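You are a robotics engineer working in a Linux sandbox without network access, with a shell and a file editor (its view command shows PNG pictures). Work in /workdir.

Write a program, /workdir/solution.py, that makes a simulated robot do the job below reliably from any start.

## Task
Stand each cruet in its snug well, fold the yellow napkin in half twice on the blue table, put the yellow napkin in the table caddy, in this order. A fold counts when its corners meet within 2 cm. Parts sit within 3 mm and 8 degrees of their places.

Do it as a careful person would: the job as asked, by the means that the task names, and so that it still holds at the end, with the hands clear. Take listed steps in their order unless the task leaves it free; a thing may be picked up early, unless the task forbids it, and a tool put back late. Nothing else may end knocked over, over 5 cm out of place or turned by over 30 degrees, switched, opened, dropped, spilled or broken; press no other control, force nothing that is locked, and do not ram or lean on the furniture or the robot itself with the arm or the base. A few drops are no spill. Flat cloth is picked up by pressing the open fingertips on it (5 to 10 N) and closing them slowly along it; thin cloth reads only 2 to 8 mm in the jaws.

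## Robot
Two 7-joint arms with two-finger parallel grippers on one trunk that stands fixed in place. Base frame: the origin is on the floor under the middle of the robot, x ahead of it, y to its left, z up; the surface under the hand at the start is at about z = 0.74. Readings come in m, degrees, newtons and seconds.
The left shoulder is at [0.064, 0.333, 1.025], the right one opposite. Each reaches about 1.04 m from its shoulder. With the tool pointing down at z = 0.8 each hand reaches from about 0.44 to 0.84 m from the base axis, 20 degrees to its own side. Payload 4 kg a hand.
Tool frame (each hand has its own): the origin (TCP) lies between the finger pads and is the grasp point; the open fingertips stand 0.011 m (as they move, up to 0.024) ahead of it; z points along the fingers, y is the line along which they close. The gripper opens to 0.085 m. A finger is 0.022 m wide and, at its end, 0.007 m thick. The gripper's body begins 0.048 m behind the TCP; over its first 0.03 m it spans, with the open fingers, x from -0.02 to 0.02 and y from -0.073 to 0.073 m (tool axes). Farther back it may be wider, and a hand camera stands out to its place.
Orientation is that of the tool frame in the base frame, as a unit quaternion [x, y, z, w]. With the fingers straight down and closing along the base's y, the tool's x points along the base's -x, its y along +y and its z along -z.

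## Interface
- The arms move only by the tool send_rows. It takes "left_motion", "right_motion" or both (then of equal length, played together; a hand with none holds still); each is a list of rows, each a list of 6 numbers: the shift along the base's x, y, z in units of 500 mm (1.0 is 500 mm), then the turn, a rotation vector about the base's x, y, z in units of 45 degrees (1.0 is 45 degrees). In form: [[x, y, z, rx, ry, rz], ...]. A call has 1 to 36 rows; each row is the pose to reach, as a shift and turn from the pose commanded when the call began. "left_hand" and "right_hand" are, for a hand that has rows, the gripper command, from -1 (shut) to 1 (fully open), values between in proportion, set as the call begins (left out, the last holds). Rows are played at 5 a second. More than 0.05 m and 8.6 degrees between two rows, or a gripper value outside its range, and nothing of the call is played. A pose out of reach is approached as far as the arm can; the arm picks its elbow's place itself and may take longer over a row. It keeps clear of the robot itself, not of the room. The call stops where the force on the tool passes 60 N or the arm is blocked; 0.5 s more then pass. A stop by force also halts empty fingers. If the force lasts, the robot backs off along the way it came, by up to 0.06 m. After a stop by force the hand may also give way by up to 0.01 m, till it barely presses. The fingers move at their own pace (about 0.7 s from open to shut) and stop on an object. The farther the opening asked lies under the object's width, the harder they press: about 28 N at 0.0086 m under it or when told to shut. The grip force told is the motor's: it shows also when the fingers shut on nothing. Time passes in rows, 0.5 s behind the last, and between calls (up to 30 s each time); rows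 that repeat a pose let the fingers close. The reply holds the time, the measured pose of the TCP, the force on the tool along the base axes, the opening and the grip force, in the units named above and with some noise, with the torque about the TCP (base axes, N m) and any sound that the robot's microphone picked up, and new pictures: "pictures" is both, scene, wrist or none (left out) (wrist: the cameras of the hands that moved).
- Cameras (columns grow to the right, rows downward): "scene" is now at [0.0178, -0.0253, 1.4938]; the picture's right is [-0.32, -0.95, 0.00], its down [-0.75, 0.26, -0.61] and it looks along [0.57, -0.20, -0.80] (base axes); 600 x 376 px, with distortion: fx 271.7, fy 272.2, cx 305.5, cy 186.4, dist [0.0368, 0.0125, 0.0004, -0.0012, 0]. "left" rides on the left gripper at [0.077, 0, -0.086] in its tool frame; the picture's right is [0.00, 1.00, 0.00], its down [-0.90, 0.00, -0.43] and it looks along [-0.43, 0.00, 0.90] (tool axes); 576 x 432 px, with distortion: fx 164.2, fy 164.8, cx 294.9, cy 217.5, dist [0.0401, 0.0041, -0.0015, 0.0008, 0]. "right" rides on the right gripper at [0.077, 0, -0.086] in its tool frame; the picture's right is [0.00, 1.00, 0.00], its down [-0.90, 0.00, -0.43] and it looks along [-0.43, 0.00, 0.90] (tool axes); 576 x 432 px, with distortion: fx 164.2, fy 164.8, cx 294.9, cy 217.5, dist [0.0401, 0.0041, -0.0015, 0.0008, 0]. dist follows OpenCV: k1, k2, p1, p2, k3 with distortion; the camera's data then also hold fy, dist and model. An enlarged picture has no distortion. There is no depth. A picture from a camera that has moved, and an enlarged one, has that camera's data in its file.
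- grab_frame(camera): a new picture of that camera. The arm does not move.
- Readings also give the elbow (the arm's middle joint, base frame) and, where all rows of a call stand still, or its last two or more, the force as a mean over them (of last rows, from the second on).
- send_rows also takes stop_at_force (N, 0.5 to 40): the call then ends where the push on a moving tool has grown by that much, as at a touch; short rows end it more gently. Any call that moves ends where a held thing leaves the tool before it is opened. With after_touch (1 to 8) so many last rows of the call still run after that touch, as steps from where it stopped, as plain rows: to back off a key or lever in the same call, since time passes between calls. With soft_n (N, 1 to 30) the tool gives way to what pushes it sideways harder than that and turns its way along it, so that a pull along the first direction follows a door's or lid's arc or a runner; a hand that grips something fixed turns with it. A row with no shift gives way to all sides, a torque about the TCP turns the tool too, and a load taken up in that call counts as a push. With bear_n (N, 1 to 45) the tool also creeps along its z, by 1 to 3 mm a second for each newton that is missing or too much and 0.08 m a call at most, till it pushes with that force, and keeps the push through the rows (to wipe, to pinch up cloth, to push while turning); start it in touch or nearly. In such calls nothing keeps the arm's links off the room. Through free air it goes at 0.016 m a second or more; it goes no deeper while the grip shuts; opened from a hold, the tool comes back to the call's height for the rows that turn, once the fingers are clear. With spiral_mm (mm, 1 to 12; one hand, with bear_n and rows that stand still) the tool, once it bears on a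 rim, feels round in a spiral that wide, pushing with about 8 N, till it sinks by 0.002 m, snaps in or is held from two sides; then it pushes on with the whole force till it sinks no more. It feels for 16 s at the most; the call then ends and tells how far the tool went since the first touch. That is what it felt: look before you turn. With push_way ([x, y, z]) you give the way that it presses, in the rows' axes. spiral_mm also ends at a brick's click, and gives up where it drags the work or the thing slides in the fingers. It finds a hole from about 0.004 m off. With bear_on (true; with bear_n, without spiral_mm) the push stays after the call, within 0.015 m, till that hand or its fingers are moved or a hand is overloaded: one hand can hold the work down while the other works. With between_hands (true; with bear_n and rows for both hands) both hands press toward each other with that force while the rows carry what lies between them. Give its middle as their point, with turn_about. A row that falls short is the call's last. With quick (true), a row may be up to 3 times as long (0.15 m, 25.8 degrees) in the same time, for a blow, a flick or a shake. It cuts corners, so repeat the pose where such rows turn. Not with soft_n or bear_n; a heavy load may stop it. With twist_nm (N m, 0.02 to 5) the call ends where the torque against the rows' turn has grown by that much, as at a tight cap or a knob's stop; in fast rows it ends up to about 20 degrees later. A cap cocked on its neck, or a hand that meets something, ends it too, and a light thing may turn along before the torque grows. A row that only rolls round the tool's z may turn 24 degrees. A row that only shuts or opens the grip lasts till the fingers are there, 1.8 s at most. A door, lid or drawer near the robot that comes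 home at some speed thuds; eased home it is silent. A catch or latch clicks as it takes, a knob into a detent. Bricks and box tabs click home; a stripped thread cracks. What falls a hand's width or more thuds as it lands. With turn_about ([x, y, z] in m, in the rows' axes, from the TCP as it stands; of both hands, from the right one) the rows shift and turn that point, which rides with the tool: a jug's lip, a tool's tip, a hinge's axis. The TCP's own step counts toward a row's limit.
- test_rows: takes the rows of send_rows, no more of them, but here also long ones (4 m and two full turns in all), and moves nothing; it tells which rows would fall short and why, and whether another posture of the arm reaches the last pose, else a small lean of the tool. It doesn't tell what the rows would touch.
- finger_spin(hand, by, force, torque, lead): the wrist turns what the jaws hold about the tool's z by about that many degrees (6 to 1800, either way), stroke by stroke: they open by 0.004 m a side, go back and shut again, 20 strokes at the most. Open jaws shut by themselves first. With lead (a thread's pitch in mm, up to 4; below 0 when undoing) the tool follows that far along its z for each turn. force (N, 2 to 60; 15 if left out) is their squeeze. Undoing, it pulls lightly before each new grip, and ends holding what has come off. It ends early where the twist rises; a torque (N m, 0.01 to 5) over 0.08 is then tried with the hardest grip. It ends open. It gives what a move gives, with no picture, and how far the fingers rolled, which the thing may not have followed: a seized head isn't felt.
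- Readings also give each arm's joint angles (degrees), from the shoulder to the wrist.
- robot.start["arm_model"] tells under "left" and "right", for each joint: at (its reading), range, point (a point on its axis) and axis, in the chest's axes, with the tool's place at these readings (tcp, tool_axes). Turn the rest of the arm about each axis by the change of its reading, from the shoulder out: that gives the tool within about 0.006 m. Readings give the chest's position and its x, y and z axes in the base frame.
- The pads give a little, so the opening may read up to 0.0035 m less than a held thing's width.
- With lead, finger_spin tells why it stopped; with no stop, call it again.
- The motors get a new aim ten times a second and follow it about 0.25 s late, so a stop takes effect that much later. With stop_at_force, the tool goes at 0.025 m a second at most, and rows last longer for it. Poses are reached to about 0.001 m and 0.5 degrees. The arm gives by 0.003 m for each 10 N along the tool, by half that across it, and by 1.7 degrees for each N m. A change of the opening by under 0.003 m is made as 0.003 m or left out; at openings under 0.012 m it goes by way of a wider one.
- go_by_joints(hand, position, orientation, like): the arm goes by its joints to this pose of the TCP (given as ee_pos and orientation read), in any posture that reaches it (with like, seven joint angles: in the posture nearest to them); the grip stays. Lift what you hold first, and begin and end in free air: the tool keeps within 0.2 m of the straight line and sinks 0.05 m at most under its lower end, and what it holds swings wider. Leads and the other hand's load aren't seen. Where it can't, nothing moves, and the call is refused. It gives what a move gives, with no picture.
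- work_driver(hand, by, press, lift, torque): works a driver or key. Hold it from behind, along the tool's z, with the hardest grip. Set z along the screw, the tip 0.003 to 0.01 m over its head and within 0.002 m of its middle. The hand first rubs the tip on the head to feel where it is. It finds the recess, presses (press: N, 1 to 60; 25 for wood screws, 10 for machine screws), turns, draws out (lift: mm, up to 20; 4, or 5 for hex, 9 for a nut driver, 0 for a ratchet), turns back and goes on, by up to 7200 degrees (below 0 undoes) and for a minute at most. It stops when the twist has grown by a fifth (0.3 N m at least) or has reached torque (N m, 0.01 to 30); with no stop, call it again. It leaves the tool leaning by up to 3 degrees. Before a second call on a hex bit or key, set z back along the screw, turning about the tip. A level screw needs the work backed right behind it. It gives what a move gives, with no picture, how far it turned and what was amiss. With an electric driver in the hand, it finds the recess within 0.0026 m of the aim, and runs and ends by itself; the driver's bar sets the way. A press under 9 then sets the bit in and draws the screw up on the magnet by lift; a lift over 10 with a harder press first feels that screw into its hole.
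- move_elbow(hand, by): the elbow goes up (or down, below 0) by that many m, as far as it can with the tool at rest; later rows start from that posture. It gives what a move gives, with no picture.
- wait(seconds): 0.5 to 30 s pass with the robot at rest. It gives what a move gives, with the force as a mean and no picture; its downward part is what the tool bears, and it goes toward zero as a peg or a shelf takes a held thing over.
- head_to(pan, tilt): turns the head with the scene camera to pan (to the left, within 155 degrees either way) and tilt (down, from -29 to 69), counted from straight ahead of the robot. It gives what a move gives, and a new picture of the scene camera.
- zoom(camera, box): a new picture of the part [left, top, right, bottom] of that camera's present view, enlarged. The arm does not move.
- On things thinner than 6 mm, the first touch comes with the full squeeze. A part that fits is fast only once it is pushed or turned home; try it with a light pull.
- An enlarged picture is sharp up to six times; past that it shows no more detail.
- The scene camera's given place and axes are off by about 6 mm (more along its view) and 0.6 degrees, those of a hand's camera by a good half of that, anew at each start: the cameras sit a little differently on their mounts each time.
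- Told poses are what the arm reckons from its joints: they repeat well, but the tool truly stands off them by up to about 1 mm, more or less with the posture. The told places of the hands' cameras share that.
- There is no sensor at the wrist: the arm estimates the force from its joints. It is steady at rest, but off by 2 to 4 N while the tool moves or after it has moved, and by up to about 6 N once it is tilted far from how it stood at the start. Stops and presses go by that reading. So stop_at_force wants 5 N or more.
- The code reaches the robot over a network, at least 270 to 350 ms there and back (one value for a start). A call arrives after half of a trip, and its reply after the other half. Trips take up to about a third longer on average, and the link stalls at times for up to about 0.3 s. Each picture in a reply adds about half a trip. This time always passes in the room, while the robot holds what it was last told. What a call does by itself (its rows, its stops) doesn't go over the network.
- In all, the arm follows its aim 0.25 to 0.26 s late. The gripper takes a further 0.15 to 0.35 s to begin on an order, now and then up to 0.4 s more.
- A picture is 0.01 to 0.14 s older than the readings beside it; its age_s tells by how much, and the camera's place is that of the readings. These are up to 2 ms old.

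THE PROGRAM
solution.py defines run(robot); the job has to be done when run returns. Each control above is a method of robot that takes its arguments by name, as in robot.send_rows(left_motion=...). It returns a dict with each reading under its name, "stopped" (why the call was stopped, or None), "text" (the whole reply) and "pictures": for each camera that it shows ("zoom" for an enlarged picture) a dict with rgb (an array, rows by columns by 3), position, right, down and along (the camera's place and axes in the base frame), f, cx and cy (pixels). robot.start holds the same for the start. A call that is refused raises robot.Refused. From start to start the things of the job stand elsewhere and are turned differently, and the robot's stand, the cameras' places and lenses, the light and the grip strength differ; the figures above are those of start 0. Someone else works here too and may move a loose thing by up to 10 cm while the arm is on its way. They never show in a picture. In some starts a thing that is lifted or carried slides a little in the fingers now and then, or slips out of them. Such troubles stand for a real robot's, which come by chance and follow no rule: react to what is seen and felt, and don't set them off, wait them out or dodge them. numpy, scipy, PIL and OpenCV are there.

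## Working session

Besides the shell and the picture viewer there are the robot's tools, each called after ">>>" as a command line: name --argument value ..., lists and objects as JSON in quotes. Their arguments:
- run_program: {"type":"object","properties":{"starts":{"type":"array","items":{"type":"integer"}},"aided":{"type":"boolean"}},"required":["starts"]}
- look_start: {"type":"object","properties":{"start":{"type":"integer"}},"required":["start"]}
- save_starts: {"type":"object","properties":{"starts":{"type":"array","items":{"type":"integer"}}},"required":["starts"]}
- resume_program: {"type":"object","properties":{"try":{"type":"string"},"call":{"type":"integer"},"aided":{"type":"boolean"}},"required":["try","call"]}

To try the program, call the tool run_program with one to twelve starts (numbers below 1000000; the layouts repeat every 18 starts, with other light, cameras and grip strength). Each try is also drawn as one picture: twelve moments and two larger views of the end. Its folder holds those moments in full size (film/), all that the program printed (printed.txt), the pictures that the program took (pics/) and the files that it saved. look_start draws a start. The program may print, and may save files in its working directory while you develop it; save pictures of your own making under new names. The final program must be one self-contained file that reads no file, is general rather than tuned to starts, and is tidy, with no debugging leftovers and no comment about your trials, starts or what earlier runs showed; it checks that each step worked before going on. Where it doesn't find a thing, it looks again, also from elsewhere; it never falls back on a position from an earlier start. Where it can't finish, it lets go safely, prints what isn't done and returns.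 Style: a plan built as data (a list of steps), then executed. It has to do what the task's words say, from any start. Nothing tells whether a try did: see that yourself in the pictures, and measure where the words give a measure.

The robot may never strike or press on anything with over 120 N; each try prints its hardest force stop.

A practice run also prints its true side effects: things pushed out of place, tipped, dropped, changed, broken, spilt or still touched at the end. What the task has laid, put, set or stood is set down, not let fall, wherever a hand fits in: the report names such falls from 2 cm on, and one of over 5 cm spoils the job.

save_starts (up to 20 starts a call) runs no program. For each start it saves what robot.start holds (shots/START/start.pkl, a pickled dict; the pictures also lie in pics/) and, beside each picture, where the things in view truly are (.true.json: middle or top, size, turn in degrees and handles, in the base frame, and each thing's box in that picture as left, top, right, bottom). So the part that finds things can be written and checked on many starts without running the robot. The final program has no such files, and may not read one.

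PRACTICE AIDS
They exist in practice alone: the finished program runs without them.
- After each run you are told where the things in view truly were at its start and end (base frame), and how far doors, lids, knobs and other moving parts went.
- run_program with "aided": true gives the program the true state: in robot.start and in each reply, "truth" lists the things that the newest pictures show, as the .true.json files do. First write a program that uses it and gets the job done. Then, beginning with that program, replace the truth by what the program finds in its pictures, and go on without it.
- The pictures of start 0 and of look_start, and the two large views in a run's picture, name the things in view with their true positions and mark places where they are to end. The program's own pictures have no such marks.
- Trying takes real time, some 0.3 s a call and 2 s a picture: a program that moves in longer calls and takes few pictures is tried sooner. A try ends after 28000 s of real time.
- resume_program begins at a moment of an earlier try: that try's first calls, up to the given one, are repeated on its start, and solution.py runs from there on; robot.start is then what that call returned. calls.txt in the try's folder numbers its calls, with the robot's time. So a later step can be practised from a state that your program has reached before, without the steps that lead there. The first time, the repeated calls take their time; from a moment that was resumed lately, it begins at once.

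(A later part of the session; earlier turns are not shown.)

```bash
cd /workdir; cat src/sight.py; cat src/dev.py
```

```text
# ---------------------------------------------------------------- edges

def tones(view):
    """The picture on a square-root scale, where edges in light and in shade weigh alike."""
    return cv2.GaussianBlur(np.sqrt(view.rgb.astype(np.float32) + 8), (0, 0), 0.9)


def find_edges(view, image, points, normals, span):
    """Search along each normal for an edge: any change of colour, or in one channel a darkening.

    Returns the pixels found, the normals in the picture scaled to metres, and which are clear.
    """
    steps = np.linspace(-span, span, 41)
    lines = view.pixels(points[:, None] + normals[:, None] * steps[:, None])
    across = (lines[:, -1] - lines[:, 0]) / (2 * span)
    slope = np.gradient(sample(image, lines), axis=1)
    slope = (norm(slope) if slope.ndim == 3 else -slope) / (norm(across)[:, None] * (steps[1] - steps[0]))
    slope = ndimage.gaussian_filter1d(slope, 1.0, axis=1)
    best = (slope * (1 - 0.5 * (steps / span) ** 2)).argmax(1)
    rows = np.arange(len(points))
    clear = view.inside(lines).all(1) & (slope[rows, best] > 0.12) & (best > 1) & (best < len(steps) - 2)
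    tangent = view.pixels(points + 1e-4 * np.cross(normals, unit(points - view.origin))) - view.pixels(points)
    square = unit(tangent[:, ::-1] * [1, -1])
    return lines[rows, best], square * norm(points - view.origin)[:, None] / view.focal, clear


def settle(misses, start, expected, spread):
    """Robust least squares on edge distances, with the result expected within `spread`."""
    def weighted(x):
        d = misses(x) / 0.0004
        return np.r_[d / (1 + d * d / 2) ** 0.35, (x - expected) / spread]
    return least_squares(weighted, start, x_scale=spread, max_nfev=25).x


# ---------------------------------------------------------------- the cruets

# `clarity` is the score of a good match for the cruet, and `well` its place along the caddy's row of wells.
Cruet = namedtuple("Cruet", "name diameter height necked colour clarity well")
CRUETS = (Cruet("herb", 0.021, 0.060, False, (62, 95, 45), 0.85, 0.1225),
          Cruet("pepper", 0.026, 0.066, False, (55, 44, 35), 0.9, 0.085),
          Cruet("salt", 0.031, 0.072, False, (190, 175, 160), 1.1, 0.0425),
          Cruet("mustard", 0.036, 0.060, False, (125, 66, 33), 1.0, -0.005),
          Cruet("vinegar", 0.041, 0.095, True, (115, 40, 35), 0.95, -0.0575),
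          Cruet("oil", 0.046, 0.105, True, (190, 138, 38), 0.95, -0.115))
STEEL, CORK = (185, 183, 182), (210, 155, 95)


class Stance(namedtuple("Stance", "foot axis")):
    """The middle of a cruet's foot, and the direction from there to its top."""

    def point(self, height):
        return self.foot + self.axis * height

    def upright(self):
        return self.axis[2] > 0.7

    def reversed(self, height):
        return Stance(self.point(height), -self.axis)


def profile(cruet):
    """Radius and height of the corners of a cruet's side, from the foot up."""
    r, h = cruet.diameter / 2, cruet.height
    top = [(r, h - 0.052), (0.008, h - 0.030), (0.008, h - 0.004), (0.0045, h)] if cruet.necked else [(r, h - 0.005), (0.003, h)]
    return np.array([(0, 0), (r, 0), *top, (0, h)])


def outline(cruet, stance, eye, spacing=0.003):
    """Points on the edges of a cruet as seen from `eye`, with normals square to the line of sight."""
    to_eye = eye - stance.foot
    rise = to_eye @ stance.axis
    ahead = unit(to_eye - rise * stance.axis + 1e-9)
    aside, away = np.cross(stance.axis, ahead), to_eye @ ahead
    corners = profile(cruet)
    faces = unit(np.diff(corners, axis=0)[:, ::-1] * [1, -1])
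    marks = []
    for low, high, (out, up) in zip(corners[1:-2], corners[2:-1], faces[1:-1]):
        for r, h in np.linspace(low, high, int(norm(high - low) / spacing) + 2)[1:-1]:
            cosine = (r - up / out * (rise - h)) / max(away, 1e-6)
            if abs(cosine) < 1:
                marks += [(r, h, side * np.arccos(cosine), out, up) for side in (1, -1)]
    for i, ((r, h), below, above) in enumerate(zip(corners[1:-1], faces[:-1], faces[1:])):
        if below[0] * above[1] - below[1] * above[0] <= 0:
            continue
        for angle in np.linspace(-np.pi, np.pi, int(2 * np.pi * r / spacing), endpoint=False):
            sight = np.array([away * np.cos(angle) - r, rise - h])
            cap_rim = i == 1 and not cruet.necked and above @ sight > 0
            if cap_rim or (below @ sight) * (above @ sight) < 0:
                marks.append((r, h, angle, *unit(sight[::-1] * [1, -1])))
    r, h, angle, out, up = np.array(marks).T[..., None]
    radial = np.cos(angle) * ahead + np.sin(angle) * aside
    return stance.foot + r * radial + h * stance.axis, out * radial + up * stance.axis


def edge_field(view):
    """Edge direction as a doubled angle, its length near 1 on clear edges and near 0 elsewhere."""
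    image = tones(view)
    dx, dy = (cv2.Sobel(image, -1, *order, scale=1 / 8) for order in ((1, 0), (0, 1)))
    xx, yy, xy = (cv2.GaussianBlur((a * b).sum(-1), (0, 0), 0.8) for a, b in ((dx, dx), (dy, dy), (dx, dy)))
    return np.dstack([xx - yy, 2 * xy]) / (xx + yy + 0.3 ** 2)[..., None]


def outline_scores(view, field, cruet, stance, shifts):
    """How well the outline lies on edges of the picture, for each shift of the cruet."""
    points, normals = outline(cruet, stance, view.origin, 0.005)
    along = view.pixels(points + 1e-4 * np.cross(normals, unit(points - view.origin))) - view.pixels(points)
    angle = 2 * np.arctan2(along[:, 0], -along[:, 1])
    pixels = view.pixels(points + shifts[:, None])
    agree = (sample(field, pixels) * np.stack([np.cos(angle), np.sin(angle)], -1)).sum(-1)
    return np.where(view.inside(pixels), agree, 0).mean(1)


def likeness(rgb, colour):
    """1 where a colour is met, falling toward 0 with a different tint or a very different brightness."""
    seen, wanted = rgb.astype(float) + 8, np.array(colour) + 8.0
    tint = seen / seen.sum(-1, keepdims=True) - wanted / wanted.sum()
    return np.exp(-(norm(tint) / 0.09) ** 2 - (np.log(seen.max(-1) / wanted.max()) / 0.8) ** 2)


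def facing_side(view, stance, angles):
    """Directions square to a cruet's axis, at these angles from the one toward the camera."""
    to_eye = view.origin - stance.foot
    ahead = unit(to_eye - (to_eye @ stance.axis) * stance.axis + 1e-9)
    return Rotation.from_rotvec(np.radians(angles)[:, None] * stance.axis).apply(ahead)


def side_colours(view, cruet, stance, heights):
    """The colours across the side of a cruet that faces the camera, a row for each height."""
    view, around = view.coarse(stance.foot, 0.0008), facing_side(view, stance, np.linspace(-50, 50, 7))
    return sample(view.rgb, view.pixels(stance.point(heights[:, None, None]) + around * cruet.diameter / 2)).astype(float)


def cap_contrast(views, cruet, stance):
    """How sharply a steel cap stands out from the body below it."""
    heights = cruet.height - np.array([0.007, 0.009, 0.017, 0.019])
    rows = [np.sqrt(side_colours(view, cruet, stance, heights) + 8) for view in views]
    return np.mean([np.median(norm(row[:2].mean(0) - row[2:].mean(0))) for row in rows])


def wrong_colour(views, cruet, stance):
    """Whether a match looks like one of the napkin's rolled folds, which have the outline of a cruet."""
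    heights = np.linspace(0.012, cruet.height - (0.045 if cruet.necked else 0.017), 12)
    rgb = np.array([side_colours(view, cruet, stance, heights) for view in views])
    if cruet.name in ("herb", "oil"):
        return likeness(rgb, cruet.colour).mean() < 0.06
    green, blue = (rgb[..., 1] + 8) / (rgb[..., 0] + 8), (rgb[..., 2] + 8) / (rgb[..., 0] + 8)
    return np.mean((green > 0.8) & (green - blue > 0.25)) > 0.13


def colour_scores(view, cruet, stance, shifts):
    """How well body and stopper show their colours, for each shift of the cruet."""
    around, r, h = facing_side(view, stance, [-35, 0, 35]), cruet.diameter / 2, cruet.height
    body = [(r, 0.03), (0.7 * r, h - 0.042)] if cruet.necked else [(r, 0.015), (r, 0.033)]
    stopper = [(0.007, h - 0.004)] if cruet.necked else [(0.8 * r, h - 0.004)]
    scores = []
    for marks, colour in ((body, cruet.colour), (stopper, CORK if cruet.necked else STEEL)):
        points = np.vstack([stance.foot + around * out + stance.axis * up for out, up in marks])
        pixels = view.pixels(points + shifts[:, None])
        scores.append((likeness(sample(view.rgb, pixels), colour) * view.inside(pixels)).mean(1))
    return 0.6 * scores[0] + 0.4 * scores[1]


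def match_scores(views, fields, cruet, stance, shifts):
    return np.mean([outline_scores(view, field, cruet, stance, shifts) + 0.5 * colour_scores(view, cruet, stance, shifts)
                    for view, field in zip(views, fields)], 0)


def match_score(views, cruet, stance):
    views = [view.coarse(stance.foot, 0.0009) for view in views]
    return match_scores(views, [edge_field(view) for view in views], cruet, stance, np.zeros((1, 3)))[0]


def spot_cruet(views, cruet, chart, z, axes=(UP,), count=4):
    """The best matches on the chart for a cruet with its foot at height z, as (score, stance)."""
    views = [view.coarse(at_height(chart.xy.mean((0, 1)), z), 0.0009) for view in views]
    fields, block, matches = [edge_field(view) for view in views], int(0.07 / chart.cell), []
    bare = np.all([blueness(chart.draw(view, z + 0.02)[0]) > 0.1 for view in views], 0)
    for axis in axes:
        scores = np.zeros(bare.shape)
        for i, j in np.ndindex(*(-(-np.array(bare.shape) // block))):
            part = np.s_[i * block:(i + 1) * block, j * block:(j + 1) * block]
            if bare[part].all():
                continue
            middle = chart.xy[part].mean((0, 1))
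            shifts = np.pad((chart.xy[part] - middle).reshape(-1, 2), ((0, 0), (0, 1)))
            stance = Stance(at_height(middle, z), axis)
            scores[part] = match_scores(views, fields, cruet, stance, shifts).reshape(scores[part].shape)
        peaks = np.argwhere((scores == ndimage.maximum_filter(scores, int(0.02 / chart.cell))) & (scores > 0.3))
        matches += [(scores[tuple(index)], Stance(chart.place(index, z), axis)) for index in peaks]
    return sorted(matches, key=lambda match: -match[0])[:count]


def fit_cruet(views, cruet, stance, shift_spread, lean_spread, spans=(0.003, 0.002, 0.001)):
    """Move a cruet's outline onto the edges in the views; returns its stance and the share matched."""
    views = [view.coarse(stance.foot, 0.0004) for view in views]
    images, pivot = [tones(view) for view in views], cruet.height / 2
    middle, sideways = stance.foot + stance.axis * pivot, np.linalg.svd(stance.axis[None])[2][1:]
    spread = np.r_[shift_spread, np.radians([lean_spread, lean_spread])]

    def carried(x, points):
        return middle + x[:3] + Rotation.from_rotvec(x[3:] @ sideways).apply(points - middle)

    def stance_at(x):
        foot, above = carried(x, np.array([stance.foot, stance.foot + stance.axis]))
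        return Stance(foot, above - foot)

    x = np.zeros(5)
    for span in spans:
        found, total = [], 0
        for view, image in zip(views, images):
            points, normals = outline(cruet, stance_at(x), view.origin, 0.002)
            pixels, squares, clear = find_edges(view, image, points, normals, span)
            rest = middle + Rotation.from_rotvec(-x[3:] @ sideways).apply(points - middle - x[:3])
            found.append((view, rest[clear], pixels[clear], squares[clear]))
            total += len(points)

        def misses(x):
            return np.concatenate([((view.pixels(carried(x, rest)) - pixels) * squares).sum(1)
                                   for view, rest, pixels, squares in found if len(rest)] + [[1.0]])
        x = settle(misses, x, np.zeros(5), spread)
    return stance_at(x), float(np.sum(np.abs(misses(x)) < 0.0005)) / total


# ---------------------------------------------------------------- the caddy

CADDY_SIDE, CADDY_TOP, CADDY_FLOOR = 0.30, 0.767, 0.747
WELL_ROW, WELL_LIP = 0.114, 0.0053
BAY_ACROSS, BAY_SIZE = -0.034, np.array([0.286, 0.22])


class Caddy(namedtuple("Caddy", "x y yaw")):
    """The caddy's middle, and the direction of its row of wells from the widest to the narrowest."""

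    def point(self, along, across, z):
        along, across = np.asarray(along, float)[..., None], np.asarray(across, float)[..., None]
        return np.array([self.x, self.y, z]) + along * heading(self.yaw) + across * heading(self.yaw + 90)

    def well(self, cruet):
        return self.point(cruet.well, WELL_ROW, CADDY_FLOOR)

    def walls(self):
        """The rim and the strip with the wells as upright cylinders: rows of x, y, radius and height of the top."""
        run, side = np.linspace(-0.147, 0.147, 60), np.full(60, 0.147)
        lines = ((run, side), (run, -side), (side, run), (-side, run), (run, 0 * run + 0.08))
        posts = [(x, y, 0.004, CADDY_TOP) for line in lines for x, y, _ in self.point(*line, 0)]
        return np.array(posts + [(*self.well(c)[:2], c.diameter / 2 + WELL_LIP, CADDY_TOP) for c in CRUETS])

    def lips(self, cruets):
        """Points on the outer edge of the steel lips of these cruets' wells, with their normals."""
        normals = heading(self.yaw + np.arange(0, 360, 6))
        points = [at_height(self.well(c), CADDY_TOP) + normals * (c.diameter / 2 + WELL_LIP) for c in cruets]
        return np.vstack(points), np.tile(normals, (len(cruets), 1))


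class Chart:
    """A level grid over the table, rows along x and columns along y."""

    def __init__(self, low, high, cell):
        self.low, self.cell = np.array(low[:2], float), cell
        self.xy = np.stack(np.meshgrid(*(np.arange(a, b, cell) for a, b in zip(low[:2], high[:2])), indexing="ij"), -1)

    @classmethod
    def around(cls, point, radius, cell):
        return cls(np.array(point[:2]) - radius, np.array(point[:2]) + radius, cell)

    def draw(self, view, z, image=None):
        """The picture laid on the plane at height z, and where it has anything to show."""
        pixels = view.pixels(np.dstack([self.xy, np.full(self.xy.shape[:2], z)]))
        return sample(view.rgb if image is None else image, pixels), view.inside(pixels)

    def place(self, index, z):
        return at_height(self.low + np.array(index) * self.cell, z)


def blueness(rgb):
    """Above 0 on the table top, well below 0 on wood, cork and the napkin's yellow."""
    rgb = rgb.astype(np.float32)
    return (rgb[..., 2] - rgb[..., 0]) / (rgb[..., 2] + rgb[..., 0] + 20)


def steel(view):
    return tones(view).min(-1)


def spot_caddy(view, chart, yaws):
    """The best match for a wooden square on blue with a row of steel rings along one side."""
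    rgb, seen = chart.draw(view, CADDY_TOP)
    wood = np.clip(-blueness(rgb) * 6, -1, 1) * seen
    bright = chart.draw(view, CADDY_TOP, steel(view))[0]
    thin = np.clip(bright - cv2.GaussianBlur(bright, (0, 0), 0.004 / chart.cell), -2, 2) * seen
    cells = int(0.24 / chart.cell)
    offsets = np.stack(np.mgrid[-cells:cells + 1, -cells:cells + 1], -1) * chart.cell
    best = (-np.inf, None)
    for yaw in yaws:
        along, across = offsets @ heading(yaw)[:2], offsets @ heading(yaw + 90)[:2]
        edge = np.maximum(np.abs(along), np.abs(across)) - CADDY_SIDE / 2
        square = np.where(np.abs(edge) < 0.015, -np.sign(edge), 0)
        rings = sum(np.exp(-((np.hypot(along - c.well, across - WELL_ROW) - c.diameter / 2 - 0.003) / 0.002) ** 2) for c in CRUETS)
        score = sum(cv2.filter2D(image.astype(np.float32), -1, kernel / np.abs(kernel).sum(), borderType=cv2.BORDER_CONSTANT)
                    for image, kernel in ((wood, square), (thin, rings)))
        index = np.unravel_index(score.argmax(), score.shape)
        best = max(best, (score[index], Caddy(*chart.place(index, 0)[:2], float(yaw))))
    return best[1], best[0]


def fit_caddy(views, caddy, cruets, with_camera=False, spans=(0.004, 0.0025, 0.0015, 0.001)):
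    """Move the wells' lips onto their edges in the views, if asked together with the camera's error.

    Returns the caddy, that error and the share of the edges matched in the worst view.
    """
    images = [steel(view) for view in views]
    start = x = np.r_[caddy, np.zeros(6)]
    spread = np.r_[0.01, 0.01, 3.0, np.array([0.002] * 3 + [0.003] * 3) * (1 if with_camera else 1e-4)]
    for span in spans:
        points, normals = Caddy(*x[:3]).lips(cruets)
        found = [find_edges(view.corrected(x[3:]), image, points, normals, span) for view, image in zip(views, images)]

        def by_view(x):
            lips = Caddy(*x[:3]).lips(cruets)[0]
            return [((view.corrected(x[3:]).pixels(lips) - pixels) * squares).sum(1)[clear]
                    for view, (pixels, squares, clear) in zip(views, found)]
        x = settle(lambda x: np.concatenate(by_view(x)), x, start, spread)
    shares = [np.sum(np.abs(d) < 0.0005) / max(view.inside(view.pixels(points)).sum(), 40) for view, d in zip(views, by_view(x))]
    return Caddy(*x[:3]), x[3:], float(min(shares))


def spot_table(view):
    """The outline of the largest blue area at the height of the table, or None."""
    chart = Chart((0.1, -1.3), (1.5, 1.3), 0.005)
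    rgb, seen = chart.draw(view, TABLE_Z)
    blue = (blueness(rgb) > 0.1) & seen
    blue &= rgb[..., 2] > 0.45 * np.median(rgb[..., 2][blue]) if blue.any() else False
    labels, count = ndimage.label(ndimage.binary_opening(blue, iterations=2))
    sizes = np.bincount(labels.ravel())[1:] * chart.cell ** 2
    if not count or sizes.max() < 0.15:
        return None
    return cv2.convexHull(chart.xy[labels == 1 + sizes.argmax()].astype(np.float32))[:, 0]

import pickle, os, sys
np.set_printoptions(precision=4, suppress=True, linewidth=200)
class Dev:
    def __init__(s): s.f=None; s.T={}; s.n=0; s.tag=''; s.last=None
    def log(s,*a):
        if s.f is None: s.f=open('log.txt','w')
        print(*a,file=s.f,flush=True)
    def truth(s,r):
        for t in r.get('truth') or []:
            if 'centre' in t: s.T[t['name']]=t
    def off(s,c,st):
        t=s.T.get(c.name+' cruet')
        return '' if t is None else f"err {((st.foot+st.axis*c.height/2-t['centre'])*1000).round(1)}"
    def called(s,rig,name,args,r):
        s.n+=1; s.truth(r)
        if name=='zoom':
            p=dict(r['pictures']['zoom']); p['rgb']=cv2.imencode('.png',p['rgb'][...,::-1])[1]
            pickle.dump(dict(pic=p,cam=args['camera'],tag=s.tag,err=rig.camera_errors[args['camera']].copy(),truth=r.get('truth'),
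                state={k:v for k,v in rig.state.items() if k not in('pictures','text','truth','arm_model')}),open(f'v{s.n:03d}_{s.tag}.pkl','wb'))
            s.log(s.n,'zoom',args['camera'],s.tag); return
        hs=[h for h in HANDS if h+'_motion' in args or args.get('hand')==h]
        st=rig.state
        s.log(s.n,name,'t',st['time'],{k:v for k,v in args.items() if 'motion' not in k and k not in('position','orientation','like')},
              *[f"{h} {st[h+'_ee_pos']} F {st[h+'_contact_force']} gap {st[h+'_finger_gap']} q {[round(x) for x in st[h+'_joint angles']]}" for h in hs],'STOP '+r['stopped'] if r.get('stopped') else '')
        extra=[l for l in r.get('text','').split('\n') if l.strip() and not l.startswith(('left','right','time','chest','head','truth','stopped'))]
        if extra: s.log('     ',' | '.join(extra)[:400])
DEV=Dev()
def load_view(f,corrected=True):
    d=pickle.load(open(f,'rb')); p=dict(d['pic']); p['rgb']=np.ascontiguousarray(cv2.imdecode(p['rgb'],1)[...,::-1])
    v=Rig.view_of(p); v=v.corrected(d['err']) if corrected else v
    v.d=d; return v
import re
def start_no(): return int(re.findall(r'start(\d+)', os.getcwd())[-1])
def mm(v): return (np.array(v) * 1000).round().astype(int).tolist()
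def own(job):
    c = np.array(DEV.T['yellow napkin']['own_corners']); return np.c_[job.edge.place(c), c[:, 2] - 0.74]
def spread(c): return mm(max(norm(a - b) for a in c for b in c))
def _corners(job, c):
    if 'yellow napkin' not in DEV.T: return mm(c)
    return f"{mm(c)} true {mm(own(job))}"
def _snap(job, tag):
    if 'yellow napkin' not in DEV.T: return
    old = DEV.tag; DEV.tag = old + tag; job.rig.look('scene', job.edge.point((0.15, job.lane)), 0.3); DEV.tag = old; DEV.log('R', tag, mm(own(job)))
def _napkin(n):
    if not DEV.save: return
    im = np.ascontiguousarray(n.rgb[..., ::-1] * n.seen[..., None]); cv2.drawContours(im, cv2.findContours(n.mask.astype(np.uint8), 0, 1)[0], -1, (0, 0, 255), 1)
    im[60, ::4] = (0, 255, 0); cv2.imwrite(f'n{DEV.n:03d}_{DEV.tag}.jpg', im[::-1, ::-1])
DEV.corners = _corners; DEV.snap = _snap; DEV.mm = mm; DEV.napkin = _napkin; DEV.save = 'start' in os.getcwd()
def _folded(job, n):
    t = ''
    if 'yellow napkin' in DEV.T:
        c = own(job); t = f"c1-c0 {mm(c[1] - c[0])} c2-c3 {mm(c[2] - c[3])}" + (f" c3-c0 {mm(c[3] - c[0])} spread {spread(c)}" if n.length < 0.3 else '')
    print('fold', mm([n.length, n.width]), t); DEV.log('R fold', mm([n.length, n.width]), t)
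DEV.folded = _folded
DEV.options = {}

def _fallen(job, cruet, choice):
    if choice.pose is None: DEV.log('R choice', cruet.name, None); return
    p, r = choice.pose; z = r.apply(UP)
    DEV.log('R choice', cruet.name, 'held' if job.held else 'lying', 'room', mm([choice.room]), 'at', mm(p), 'yaw', round(yaw_of(r)), 'tilt', round(tilt_of(r.inv().apply(UP))), 'lean', round(np.degrees(np.arcsin(r.apply([0, 1, 0])[2]))),
            'stands at', round(tilt_of(job.held.stance.axis if job.held else r.inv().apply(job.stances[cruet].axis))), DEV.T.get(cruet.name + ' cruet'))
DEV.fallen = _fallen
def _slide(job, slide, turned, a, b):
    c, st, _ = job.held; p, r = job.rig.pose('right'); t = DEV.T.get(c.name + ' cruet')
    DEV.log('R slide', c.name, (slide * 1000).round(1), round(turned, 1), round(a, 2), round(b, 2), '' if t is None else f"true {((t['centre'] - p - r.apply(st.point(c.height / 2))) * 1000).round(1)} tilt {t['tilt']}")
DEV.slide = _slide
DEV.drop = lambda job, way: None
```

```bash
cd /workdir; cat src/cruets.py; cat src/main.py
```

```text
# ---------------------------------------------------------------- what is known, and looking

PARKED = {"left": (np.array([0.32, 0.42, 1.10]), tool(20, 0)), "right": (np.array([0.33, -0.72, 1.08]), tool(-50, 0))}
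TRAY_FLOOR = 0.746


class Job:
    """The robot and what it has found out about the table."""

    def __init__(self, robot):
        self.rig = Rig(robot)
        self.table = None
        self.caddy = None
        self.stances = {}
        self.seated = set()
        self.last_seen = None
        self.held = None
        self.edge = None
        self.head_edge = None
        self.lane = None
        self.hold = None

    def on_table(self, point):
        """How far inside the table's outline a point lies."""
        return cv2.pointPolygonTest(self.table, (float(point[0]), float(point[1])), True)

    def missing(self):
        return [cruet for cruet in CRUETS if cruet not in self.stances]

    def standing(self, cruet):
        return Stance(self.caddy.well(cruet), UP) if cruet in self.seated else self.stances[cruet]

    def posts(self, but=None):
        """The cruets as upright cylinders: rows of x, y, radius and height of the top."""
        return np.array([post for cruet in self.stances if cruet != but
                         for post in posts_of(cruet, self.standing(cruet))]).reshape(-1, 4)


def posts_of(cruet, stance):
    corners = profile(cruet)[2:-1]
    if not stance.upright():
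        return [(*(stance.foot + stance.axis * h)[:2], cruet.diameter / 2, stance.foot[2] + cruet.diameter / 2)
                for h in np.arange(0.005, cruet.height, 0.01)]
    steps = [(r, h) for low, high in zip(corners, corners[1:]) for r, h in np.linspace(low, high, 3)]
    return [(*stance.foot[:2], r, stance.foot[2] + h) for r, h in steps]


def park(job, *hands):
    for hand in hands:
        if not job.rig.arrived(hand, PARKED[hand], 0.03):
            job.rig.swing(hand, PARKED[hand])


def view_table(job):
    """The head camera's picture of the whole table, with both arms out of the way."""
    park(job, *HANDS)
    DEV.tag = "table"  #dbg
    return job.rig.look("scene", at_height(job.table.mean(0), TABLE_Z), 0.6)


def find_table(job):
    park(job, *HANDS)
    for pan in (0, -45, 45):
        job.rig.turn_head(heading(pan) * 0.7 + UP * TABLE_Z)
        DEV.tag = "room"  #dbg
        job.table = spot_table(job.rig.look("scene", heading(pan) * 0.7 + UP * TABLE_Z, 2.0))
        if job.table is not None:
            job.rig.turn_head(at_height((job.table.min(0) + job.table.max(0)) / 2, TABLE_Z) * [0.85, 1, 1])
            outline_now = spot_table(view_table(job))
            job.table = job.table if outline_now is None else outline_now
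            return
    raise Failure("no blue table is in sight")


def find_caddy(job):
    """Find the caddy roughly, with the head camera."""
    yaws = np.arange(0, 360, 3) if job.caddy is None else job.caddy.yaw + np.arange(-45, 46, 2)
    caddy, score = spot_caddy(view_table(job), Chart(job.table.min(0) - 0.1, job.table.max(0) + 0.1, 0.003), yaws)
    DEV.log("caddy", caddy, score)  #dbg
    if score < 0.7:
        raise Failure("the caddy is not in sight")
    if job.caddy is None or norm(caddy.point(0, WELL_ROW, 0) - job.caddy.point(0, WELL_ROW, 0)) > 0.025:
        job.caddy = caddy


def view_wells(job, tilt=45, roll=180, distance=0.26):
    middle = job.caddy.point(0, WELL_ROW, CADDY_TOP)
    job.rig.swing("right", viewpoint(middle, distance, job.rig.arms["right"].bearing(middle), tilt, roll))
    DEV.tag = "wells"  #dbg
    return job.rig.look("right", middle, 0.17)


def measure_wells(job):
    """Look at the wells from four sides, for the caddy's place and the right camera's true mounting."""
    find_caddy(job)
    job.rig.camera_errors["right"] = np.zeros(6)
    views = [view_wells(job, *angles) for angles in ((45, 100, 0.28), (58, 180, 0.36), (45, 260, 0.28), (40, 180, 0.28))]
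    guess, _ = spot_caddy(views[-1], Chart.around(job.caddy, 0.2, 0.002), job.caddy.yaw + np.arange(-6, 7, 1.5))
    caddy, error, share = fit_caddy(views, guess, CRUETS, True, (0.005, 0.005, 0.003, 0.002, 0.001))
    DEV.log("calibrated", caddy, error * 1000, share)  #dbg
    if share < 0.55:
        raise Failure("the views of the wells do not agree")
    job.caddy, job.rig.camera_errors["right"] = caddy, error


def track_caddy(job, view, cruet):
    """Bring the caddy's place up to date from a close view; tells whether the cruet's well was seen."""
    for wide in (False, True):
        guess = job.caddy
        if wide:
            guess, _ = spot_caddy(view, Chart.around(guess, 0.3, 0.002), guess.yaw + np.arange(-20, 21, 1.5))
        caddy = fit_caddy([view], guess, CRUETS)[0]
        caddy, _, share = fit_caddy([view], caddy, [cruet], spans=(0.001,))
        DEV.log("track", wide, np.array(caddy) - job.caddy, share)  #dbg
        if share > 0.5:
            job.caddy = caddy
            return True
    return False


def ground_under(views, cruet, foot):
    """The height of what a cruet stands on: the blue table, or else a tray."""
    ring = at_height(foot, TABLE_Z) + heading(np.arange(0, 360, 15)) * (cruet.diameter / 2 + 0.003)
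    blue = np.mean([blueness(sample(view.rgb, view.pixels(ring)[None])) > 0.05 for view in views])
    return TABLE_Z if blue > 0.25 else TRAY_FLOOR


def standing_matches(views, cruet, spot):
    """Where the views show the cruet standing, as (score, stance)."""
    for score, stance in spot_cruet(views, cruet, Chart.around(spot, 0.23, 0.002), TABLE_Z + 0.004):
        foot = at_height(stance.foot, ground_under(views, cruet, stance.foot))
        stance, share = fit_cruet(views, cruet, Stance(foot, UP), (0.003, 0.003, 0.0002), 0.02)
        score /= cruet.clarity
        if share > 0.55 and (score > 0.82 or score > 0.68 and not wrong_colour(views, cruet, stance)):
            yield score, stance


def lying_matches(views, cruet, spot):
    """Where the views show the cruet lying on its side, as (score, stance); a cap tells the top from the foot."""
    def fit(stance):
        return fit_cruet(views, cruet, stance, (0.005, 0.005, 0.005), 8, (0.006, 0.004, 0.003, 0.002, 0.001))

    height, axes = TABLE_Z + 0.004 + cruet.diameter / 2, heading(np.arange(0, 360, 12))
    for _, stance in spot_cruet(views[1:2], cruet, Chart.around(spot, 0.23, 0.003), height, axes, 12):
        stance, share = fit(stance)
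        score, reverse = match_score(views, cruet, stance) / cruet.clarity, stance.reversed(cruet.height)
        if score > 0.74 and share > 0.6 and not wrong_colour(views, cruet, stance):
            wrong_way = not cruet.necked and cap_contrast(views, cruet, reverse) > cap_contrast(views, cruet, stance)
            yield score, fit(reverse)[0] if wrong_way else stance


def note_match(job, score, cruet, stance):
    """Take a match for the cruet's place if there is room for it there; an empty well can look like a filled one."""
    middle, posts = stance.point(cruet.height / 2), job.posts()
    in_well = stance.upright() and norm(stance.foot - job.caddy.well(cruet)) < 0.004
    expected = job.last_seen is not None and norm((job.last_seen - middle)[:2]) < 0.03
    if not (in_well and (expected or score > 0.85)):
        posts = np.vstack([posts, job.caddy.walls()])
    crowded = np.any(norm(posts[:, :2] - middle[:2]) < posts[:, 2] + cruet.diameter / 4)
    DEV.log("match", cruet.name, round(score, 2), stance, crowded, DEV.off(cruet, stance))  #dbg
    if cruet not in job.stances and not crowded and job.on_table(middle) > -0.02:
        job.stances[cruet] = stance
        if in_well:
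            job.seated.add(cruet)


def survey(job, spot, fallen):
    """Look at a spot from three sides with the right hand, and note which missing cruets stand or have fallen there."""
    rig, spot = job.rig, at_height(spot, 0.77)
    views, matches = [], []
    for turn, tilt in ((-40, 28), (0, 15), (40, 28)):
        yaw = rig.arms["right"].bearing(spot) + turn
        rig.swing("right", viewpoint(spot + heading(yaw) * 0.03, 0.36, yaw, tilt))
        DEV.tag = "survey"  #dbg
        views.append(rig.look("right", spot, 0.22))
    for cruet in job.missing():
        found = list(standing_matches(views, cruet, spot))
        if fallen and all(score < 0.9 for score, _ in found):
            found += lying_matches(views, cruet, spot)
        matches += [(score, cruet, stance) for score, stance in found]
    for match in sorted(matches, key=lambda match: -match[0]):
        note_match(job, *match)


def likely_spot(job, cruets):
    """The middle of the group of places at which the head camera sees a likeness of these cruets."""
    view, chart = view_table(job), Chart(job.table.min(0), job.table.max(0), 0.003)
    hints = np.array([stance.foot for cruet in cruets for _, stance in spot_cruet([view], cruet, chart, TABLE_Z, count=1)])
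    if not len(hints):
        return at_height(job.table.mean(0), TABLE_Z)
    hints = hints[norm(hints - hints[norm(hints[:, None] - hints).sum(1).argmin()]) < 0.3]
    return (hints.min(0) + hints.max(0)) / 2


def search_spots(job):
    """Where to look for missing cruets, and whether for fallen ones: the likely places first, then all over the table."""
    if job.last_seen is not None:
        yield job.last_seen, True
    hint = likely_spot(job, job.missing())
    yield hint, job.last_seen is not None
    low, high = job.table.min(0), job.table.max(0)
    spots = [np.array([low[0] + x, y, TABLE_Z]) for x in (0.13, 0.38) for y in np.linspace(low[1] + 0.15, high[1] - 0.15, 3)]
    for spot in sorted(spots, key=lambda spot: norm(spot - (hint if job.last_seen is None else job.last_seen))):
        yield spot, True


def find_cruets(job):
    """Find all cruets whose place is not known."""
    spots = search_spots(job)
    while job.missing():
        spot, fallen = next(spots, (None, None))
        if spot is None:
            raise Failure("not found: " + ", ".join(cruet.name for cruet in job.missing()))
        survey(job, spot, fallen)


# ---------------------------------------------------------------- choosing how to hold a cruet

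GRASP_HEIGHT, FALLEN_GRASP_HEIGHT = 0.048, 0.033
PICK_PLAY, PLACE_PLAY = 0.014, 0.006
TILTS = (-33, 72)
Choice = namedtuple("Choice", "merit room pose")
Carry = namedtuple("Carry", "merit room tilt pick place")


def hand_spheres(gap):
    """The hand as spheres in the tool frame: rows of x, y, z and radius."""
    half, tip = gap / 2, tip_reach(gap)
    links = ((0.007, 0.004, 0.004, 0.005), (0.007, 0.004, 0.014, 0.005), (0.007, 0.004, 0.024, 0.005),
             (0.005, 0.007, 0.034, 0.009), (0.009, 0.008, 0.047, 0.011), (0.004, 0.022, 0.050, 0.010))
    finger = [(side * x, half + y, tip - back, r) for x, y, back, r in links for side in (1, -1)]
    finger += [(0, half / 2 + 0.042, -0.058, 0.013), (0, 0.058, -0.08, 0.014)]
    body = [(0, 0, z, 0.04) for z in (-0.10, -0.13)] + [(0, 0, z, 0.048) for z in (-0.17, -0.21, -0.26, -0.31)]
    camera = [(0.08, y, -0.10, 0.03) for y in (-0.02, 0, 0.02)]
    return np.array(finger + [(x, -y, z, r) for x, y, z, r in finger] + body + camera)


def loaded_spheres(held):
    """The hand together with its cruet, which may have slid down a little."""
    radius = held.cruet.diameter / 2
    load = [(*held.stance.point(h), radius) for h in np.linspace(radius - 0.028, held.cruet.height - radius, 5)]
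    return np.vstack([hand_spheres(held.cruet.diameter + PLACE_PLAY), load])


def clearance(pose, spheres, posts):
    """The least distance between spheres that ride on the tool and upright cylinders."""
    if not len(posts):
        return 1.0
    centres = (pose[0] + pose[1].apply(spheres[:, :3]))[:, None]
    beside, above = norm(centres[..., :2] - posts[:, :2]) - posts[:, 2], centres[..., 2] - posts[:, 3]
    distance = np.hypot(np.maximum(beside, 0), np.maximum(above, 0)) + np.minimum(np.maximum(beside, above), 0)
    return float((distance - spheres[:, 3:]).min())


def choose_pose(job, options, spheres, posts):
    """Of pairs of a cost and a pose, the pose within reach that leaves the right hand most room for its cost."""
    arm, choices = job.rig.arms["right"], []
    for cost, pose in options:
        if 0.30 < arm.stretch(pose) < WRIST_REACH + 0.02:
            room, strain = clearance(pose, spheres, posts), max(0, arm.stretch(pose) - WRIST_REACH + 0.005)
            choices.append(Choice(min(room, 0.012) + 3 * min(room + 0.002, 0) - cost - 0.15 * strain, room, pose))
    for merit, room, pose in sorted(choices, key=lambda choice: -choice.merit):
        postures = [arm.solve((pose[0] + UP * lift, pose[1])) for lift in (0, 0.12)]
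        if all(joints is not None for joints in postures):
            straight_wrist = max(0, 25 - min(joints[5] for joints in postures))
            return Choice(merit - 1e-4 * straight_wrist, room, pose)
    return Choice(-1.0, -1.0, None)


def plan_carry(job, cruet):
    """The tilt and the two headings that leave the hand most room at the standing cruet and at its well."""
    def choose(foot, tilt, play):
        bearing = job.rig.arms["right"].bearing(foot)
        options = [(abs(turn) * 3e-5, (foot + UP * GRASP_HEIGHT, tool(bearing + turn, tilt))) for turn in range(-80, 81, 5)]
        return choose_pose(job, options, hand_spheres(cruet.diameter + play), job.posts(cruet))

    carries = []
    for tilt in range(30 if cruet.necked else 14, 56, 8):
        pick, place = choose(job.stances[cruet].foot, tilt, PICK_PLAY), choose(job.caddy.well(cruet), tilt, PLACE_PLAY)
        merit = min(pick.merit, place.merit) + 0.3 * max(pick.merit, place.merit) - tilt * 2e-5
        carries.append(Carry(merit, min(pick.room, place.room), tilt, pick.pose, place.pose))
    return max(carries, key=lambda carry: carry.merit)


def next_cruet(job):
    """Narrow ones first, so that no tall one stands beside the next well, unless one is hemmed in."""
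    rooms = {}
    for cruet in CRUETS:
        if cruet not in job.seated and max(rooms.values(), default=0) < 0.005:
            rooms[cruet] = plan_carry(job, cruet).room
    return max(rooms, key=rooms.get)


def plan_fallen_grasp(job, cruet):
    """A grasp from above on a lying cruet, if possible leaning toward its top so that it can be stood up."""
    stance, gap, options = job.stances[cruet], cruet.diameter + PICK_PLAY, []
    tips = np.array([(x, y, tip_reach(gap)) for x in (-0.011, 0.011) for y in (-gap / 2 - 0.007, gap / 2 + 0.007)])
    for side, tilt, lean, depth in product((0, 180), range(-30, 51, 10), range(-24, 25, 8), (0.011, 0.005)):
        turn = Rotation.from_rotvec(stance.axis * lean, degrees=True) * tool(angle_of(stance.axis) + side, tilt)
        fingers = turn.apply(UP)
        back = max(tip_reach(gap) - depth, (0.002 - cruet.diameter / 2 - turn.apply(tips)[:, 2].min()) / -fingers[2])
        bite, stands_at = tip_reach(gap) - back, tilt_of(turn.inv().apply(stance.axis))
        if bite > 0.002 and min(abs(stands_at), abs(stands_at - 90), abs(stands_at + 90)) < 60:
            cost = 0.5 * (0.011 - bite) + 1e-4 * abs(lean) + 5e-5 * abs(tilt) + 0.008 * (not TILTS[0] < stands_at < TILTS[1])
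< truncated lines 307-321 >
...WRIST_REACH - 0.01:
            middle = spot + UP * cruet.diameter / 2
            options.append((0.03 + 1e-5 * abs(turned), (middle - turn.apply(stance.point(cruet.height / 2)), turn)))
    return choose_pose(job, options, loaded_spheres(job.held), np.vstack([job.posts(cruet), job.caddy.walls()]))


# ---------------------------------------------------------------- standing the cruets in their wells

# The held cruet's stance in tool axes, and how the hand's camera saw it there, as (stance, share).
Held = namedtuple("Held", "cruet stance seen")


def sight_cruet(job, cruet, stance, within):
    """Look for a cruet within some distance of where it should be; returns its stance or None."""
    view = job.rig.look("right", stance.point(cruet.height / 2), 0.07 + within)
    for score, match in spot_cruet([view], cruet, Chart.around(stance.foot, within, 0.001), stance.foot[2], [stance.axis], 2):
        match, share = fit_cruet([view], cruet, match, (0.003, 0.003, 0.0001), 0.02 if stance.upright() else 1.0)
        DEV.log("sight", cruet.name, round(score, 2), round(share, 2), (match.foot - stance.foot) * 1000, DEV.off(cruet, match))  #dbg
        if score + share > 1.35:
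            return match
    return None


def close_view(job, cruet, stance):
    return job.rig.look("right", stance.point(cruet.height * 0.7), 0.05 if stance.upright() else 0.07)


def refit_cruet(view, cruet, stance):
    """The cruet's exact stance from right above it, or None if it is not there."""
    match, share = fit_cruet([view], cruet, stance, (0.003, 0.003, 0.0001), 0.02, (0.004, 0.003, 0.002, 0.001))
    DEV.log("refit", cruet.name, round(share, 2), (match.foot - stance.foot) * 1000, DEV.off(cruet, match))  #dbg
    return match if share > (0.5 if stance.upright() else 0.35) and norm(match.foot - stance.foot) < 0.006 else None


def fit_in_hand(job, view, cruet, stance):
    return fit_cruet([view.within(job.rig.pose("right"))], cruet, stance, (0.004, 0.001, 0.004), 3)


def lose(job, cruet, spot, why):
    """Note that a cruet has to be looked for, and give up this attempt."""
    job.stances.pop(cruet, None)
    job.held, job.last_seen = None, spot
    raise Failure(f"the {cruet.name} cruet {why}")


def reach_for(job, cruet, grasp, way_up):
    """Bring the open fingers around a cruet from `way_up`, following it with the camera."""
    rig, stance, turn = job.rig, job.stances[cruet], grasp[1]
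    offset, gone = grasp[0] - stance.foot, "is no longer where it was"
    stance = sight_cruet(job, cruet, stance, 0.01) or lose(job, cruet, stance.foot, gone)
    over = (stance.foot + offset + way_up, turn)
    if not stance.upright():
        rig.swing("right", raised(over, FREE_Z))
    rig.move("right", raised(over, 0.90), over, grip=cruet.diameter + PICK_PLAY)
    DEV.tag = cruet.name + "_near"  #dbg
    if not rig.arrived("right", over):
        raise Failure(f"the hand does not get over the {cruet.name} cruet")
    stance = refit_cruet(close_view(job, cruet, stance), cruet, stance) or lose(job, cruet, stance.foot, gone)
    job.stances[cruet], grasp = stance, (stance.foot + offset, turn)
    if rig.move("right", (grasp[0] + way_up, turn), grasp, step=0.02, stop_at_force=9):
        rig.shift("right", UP * 0.001)
    DEV.tag = cruet.name + "_open"  #dbg
    if not rig.arrived("right", grasp, 0.005 if stance.upright() else 0.012):
        lose(job, cruet, stance.foot, "is not between the fingers")
    if refit_cruet(close_view(job, cruet, stance), cruet, stance) is None:
        lose(job, cruet, stance.foot, gone)


def close_on(job, cruet):
    """Shut the fingers on a cruet and note how it sits in them; tells whether they hold it alone."""
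    rig, stance = job.rig, job.stances[cruet]
    rig.grip("right", 0.0)
    if abs(rig.gap("right") - cruet.diameter + 0.0007) > 0.002:
        rig.grip("right", cruet.diameter + PICK_PLAY)
        return False
    DEV.tag = cruet.name + "_held"  #dbg
    view, (p, r) = close_view(job, cruet, stance), rig.pose("right")
    stance = refit_cruet(view, cruet, stance) or stance
    stance = Stance(r.inv().apply(stance.foot - p), r.inv().apply(stance.axis))
    job.held = Held(cruet, stance, fit_in_hand(job, view, cruet, stance))
    return True


def pick_standing(job, cruet):
    rig, foot, carry = job.rig, job.stances[cruet].foot, plan_carry(job, cruet)
    DEV.log("PLAN", cruet.name, round(carry.room, 4), carry.tilt); DEV.tag = cruet.name + "_hover"  #dbg
    if carry.room < -0.004:
        raise Failure(f"there is no room for the hand at the {cruet.name} cruet")
    rig.swing("right", viewpoint(foot + UP * 0.03, 0.30, yaw_of(carry.pick[1]), min(carry.tilt, 25)))
    rig.grip("right", FULL_GAP)
    reach_for(job, cruet, carry.pick, UP * (cruet.height + 0.03 - GRASP_HEIGHT))
    if not close_on(job, cruet):
        lose(job, cruet, foot, "was not grasped")
    return carry


def pick_fallen(job, cruet):
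    """Grasp a lying cruet; where the fingers catch a rim along with it, take it a little higher."""
    rig, middle, choice = job.rig, job.stances[cruet].point(cruet.height / 2), plan_fallen_grasp(job, cruet)
    DEV.fallen(job, cruet, choice); DEV.tag = cruet.name + "_fallen"  #dbg
    if choice.room < -0.002:
        raise Failure(f"there is no room for the hand at the fallen {cruet.name} cruet")
    rig.swing("right", viewpoint(middle, 0.30, rig.arms["right"].bearing(middle), 20))
    rig.grip("right", FULL_GAP)
    way_up = unit(np.cross(job.stances[cruet].axis, choice.pose[1].apply([0, 1, 0])))
    reach_for(job, cruet, choice.pose, way_up * np.sign(way_up[2]) * 0.06)
    for _ in range(3):
        if close_on(job, cruet):
            return
        rig.shift("right", UP * 0.004)
    lose(job, cruet, middle, "was not grasped")


def check_hold(job):
    if job.rig.gap("right") < job.held.cruet.diameter - 0.005:
        lose(job, job.held.cruet, job.rig.pose("right")[0], "slipped out of the fingers")


def check_slide(job):
    """See whether the held cruet still sits in the fingers as it did; a small slide is allowed for."""
    (cruet, stance, (before, share_before)), (p, r) = job.held, job.rig.pose("right")
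    DEV.tag = cruet.name + "_slide"  #dbg
    view = close_view(job, cruet, Stance(p + r.apply(stance.foot), UP))
    now, share = fit_in_hand(job, view, cruet, stance)
    slide, turned = now.foot - before.foot, tilt_of(now.axis) - tilt_of(before.axis)
    DEV.slide(job, r.apply(slide), turned, share_before, share)  #dbg
    if norm(slide) > 0.008 or abs(turned) > 6 or share < share_before - 0.25:
        raise Failure(f"the {cruet.name} cruet has shifted in the fingers")


def carry_cruet(job, goal):
    """Take the held cruet to above `goal`, no higher than the other cruets make it necessary."""
    rig, start, posts = job.rig, job.rig.pose("right"), job.posts(job.held.cruet)
    spheres, turn = loaded_spheres(job.held), (goal[1] * start[1].inv()).as_rotvec()
    for z in np.arange(0.86, 0.95, 0.01):
        way = [(at_height(start[0] + (goal[0] - start[0]) * s, z), Rotation.from_rotvec(turn * s) * start[1])
               for s in np.linspace(0, 1, 40)]
        if min(clearance(pose, spheres, posts) for pose in way) > 0.005:
            break
    tipped = abs(goal[1].apply(UP)[2] - start[1].apply(UP)[2]) > 0.15 or np.degrees(norm(turn)) > 150
    DEV.drop(job, way)  #dbg
    if rig.move("right", *([raised(start, 0.97)] if tipped else [way[0], way[-1]]), step=0.035, hold=2):
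        rig.call("wait", seconds=1.0)
    check_hold(job)
    if not rig.arrived("right", way[-1], 0.01):
        rig.swing("right", raised(way[-1], 0.97))
        check_hold(job)


def poise_cruet(job, goal):
    """Bring the held cruet to just above the pose in which it is to be set down."""
    rig = job.rig
    above = raised(goal, rig.pose("right")[0][2])
    rig.move("right", above, above, above, (goal[0] + UP * 0.05, goal[1]), step=0.03, hold=2)
    check_hold(job)
    if norm((rig.pose("right")[0] - goal[0])[:2]) > 0.003:
        raise Failure(f"the hand does not get the {job.held.cruet.name} cruet over its place")


def lower_cruet(job, goal, beyond):
    """Lower the held cruet until it bears, at most `beyond` its goal; returns how far above the goal it stopped."""
    job.rig.move("right", (goal[0] + UP * 0.04, goal[1]), (goal[0] - UP * beyond, goal[1]), step=0.01, stop_at_force=9)
    return job.rig.pose("right")[0][2] - goal[0][2]


def release_cruet(job):
    """Open the fingers a little and lift them off; returns the stance in which the cruet was let go."""
    (cruet, stance, _), (p, r) = job.held, job.rig.pose("right")
    job.rig.grip("right", cruet.diameter + PLACE_PLAY)
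    job.held = None
    job.rig.move("right", raised((p, r), CADDY_FLOOR + cruet.height + 0.05), step=0.03, hold=0)
    foot, axis = p + r.apply(stance.foot), r.apply(stance.axis)
    if axis[2] > 0.7:
        return Stance(at_height(foot, CADDY_FLOOR), UP)
    return Stance(at_height(foot, CADDY_FLOOR + cruet.diameter / 2), unit(at_height(axis, 0)))


def insert_cruet(job, carry):
    """Bring the held cruet to its well and push it home."""
    rig, (cruet, stance, _), turn = job.rig, job.held, carry.place[1]
    for back in (0.07, 0.12, 0.04, 0.10):
        before = job.caddy.well(cruet)
        carry_cruet(job, (before - heading(yaw_of(turn)) * (back + 0.002 * max(0, 40 - carry.tilt)), turn))
        DEV.tag = cruet.name + "_well"  #dbg
        if track_caddy(job, rig.look("right", at_height(before, CADDY_TOP), 0.09 if back == 0.07 else 0.2), cruet):
            if norm(job.caddy.well(cruet) - before) < 0.02:
                break
    else:
        raise Failure(f"the {cruet.name} cruet's well is not in sight")
    goal = (job.caddy.well(cruet) - turn.apply(stance.foot), turn)
    poise_cruet(job, goal)
    check_slide(job)
    touched = lower_cruet(job, goal, 0.004)
    DEV.log("LOWERED", cruet.name, round(touched, 4))  #dbg
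    down = dict(hold=2, bear_n=10, push_way=[0, 0, -1])
    if touched > 0.0155:
        rig.shift("right", np.zeros(3), spiral_mm=5, **down)
    elif touched > 0.002:
        rig.shift("right", np.zeros(3), soft_n=4, **dict(down, hold=8))
    DEV.log("SEAT", cruet.name, (rig.pose("right")[0] - goal[0]) * 1000)  #dbg
    check_hold(job)
    if rig.pose("right")[0][2] - goal[0][2] > max(0.0155, touched - 0.012):
        raise Failure(f"the {cruet.name} cruet did not go into its well")


def set_cruet_aside(job):
    """Set the held cruet down on the caddy's floor, from where it can be grasped afresh."""
    cruet, choice = job.held.cruet, plan_setting_aside(job)
    DEV.fallen(job, cruet, choice)  #dbg
    if choice.pose is None:
        raise Failure(f"there is no place in the caddy for the {cruet.name} cruet")
    carry_cruet(job, choice.pose)
    poise_cruet(job, choice.pose)
    lower_cruet(job, choice.pose, max(0.004, choice.pose[0][2] - CADDY_FLOOR - 0.03))
    job.stances[cruet] = release_cruet(job)


def put_cruet_down(job):
    """Lower the held cruet onto the caddy's floor just as the hand holds it."""
    rig, cruet = job.rig, job.held.cruet
    spot = (job.caddy.point(0, BAY_ACROSS, CADDY_FLOOR + 0.02), rig.pose("right")[1])
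    rig.move("right", raised(rig.pose("right"), FREE_Z), raised(spot, FREE_Z), step=0.03)
    if job.on_table(rig.pose("right")[0]) < 0.05:
        raise Failure(f"the hand does not get the {cruet.name} cruet over the table")
    rig.shift("right", UP * (spot[0][2] - FREE_Z), step=0.01, stop_at_force=9)
    job.stances[cruet] = release_cruet(job)


def stand_cruets(job, count):
    """Stand one more cruet in its well, so that `count` of them are in place; fallen ones are stood up first."""
    find_cruets(job)
    for cruet, _ in product(CRUETS, range(3)):
        if not job.standing(cruet).upright():
            pick_fallen(job, cruet)
            set_cruet_aside(job)
    if len(job.seated) >= count:
        return
    cruet = next_cruet(job)
    carry = pick_standing(job, cruet)
    insert_cruet(job, carry)
    stance = release_cruet(job)
    job.rig.move("right", raised(viewpoint(stance.point(0.04), 0.22, yaw_of(carry.place[1]), 32), 0.90), grip=FULL_GAP)
    DEV.tag = cruet.name + "_stood"  #dbg
    if sight_cruet(job, cruet, stance, 0.005) is None:
        lose(job, cruet, stance.foot, "is not seen in its well")
    job.seated.add(cruet)


# ---------------------------------------------------------------- the plan

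Step = namedtuple("Step", "goal action arguments attempts")


def build_plan():
    return [
        Step("find the blue table", find_table, (), 2),
        Step("find the caddy and its wells", measure_wells, (), 3),
        Step("find the cruets", find_cruets, (), 2),
        *(Step(f"stand cruet {number} of {len(CRUETS)} in its well", stand_cruets, (number,), 8)
          for number in range(1, len(CRUETS) + 1)),
        Step("find the napkin", find_napkin, (), 3),
        Step("fold the napkin in half", fold_once, (), 5),
        Step("check the first fold", check_fold, (FIRST_FOLD,), 2),
        Step("turn the folded napkin", turn_strip, (), 3),
        Step("fold the napkin in half again", fold_again, (), 4),
        Step("check the second fold", check_fold, (SECOND_FOLD,), 2),
        Step("put the napkin in the caddy", put_in_caddy, (), 4),
        Step("check the napkin in the caddy", check_caddy, (), 2),
        Step("take the hands away", park, HANDS, 2),
    ]


def let_go(job):
    """Set down whatever the hands hold, and lift them clear of the table."""
    if job.hold is not None:
        job.hold.lay_back()
    for set_down in (set_cruet_aside, put_cruet_down):
        if job.held is not None:
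            attempt(job, "set the cruet down", set_down)
    if job.held is not None:
        raise Failure(f"the {job.held.cruet.name} cruet is still in the hand")
    rise(job, HANDS)


def attempt(job, goal, action, *arguments):
    """Try an action once; tells whether it worked, and prints what was amiss if not."""
    try:
        action(job, *arguments)
        return True
    except (Failure, job.rig.robot.Refused) as trouble:
        print(f"{goal}: {trouble}")
        DEV.log("R FAIL", goal, trouble)  #dbg
        return False


def perform(job, step):
    """Try a step, each time with empty hands, until it works or its attempts are used up."""
    for _ in range(step.attempts):
        if attempt(job, step.goal, step.action, *step.arguments):
            return True
        if not any(attempt(job, "let go", let_go) for _ in range(2)):
            break
    return False


def run(robot):
    job, plan = Job(robot), build_plan()
    DEV.truth(robot.start)  #dbg
    for index, step in enumerate(plan):
        if not perform(job, step):
            print("Not done: " + "; ".join(left.goal for left in plan[index:]))
            return
    print("Done: the cruets stand in their wells and the folded napkin lies in the caddy.")
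```

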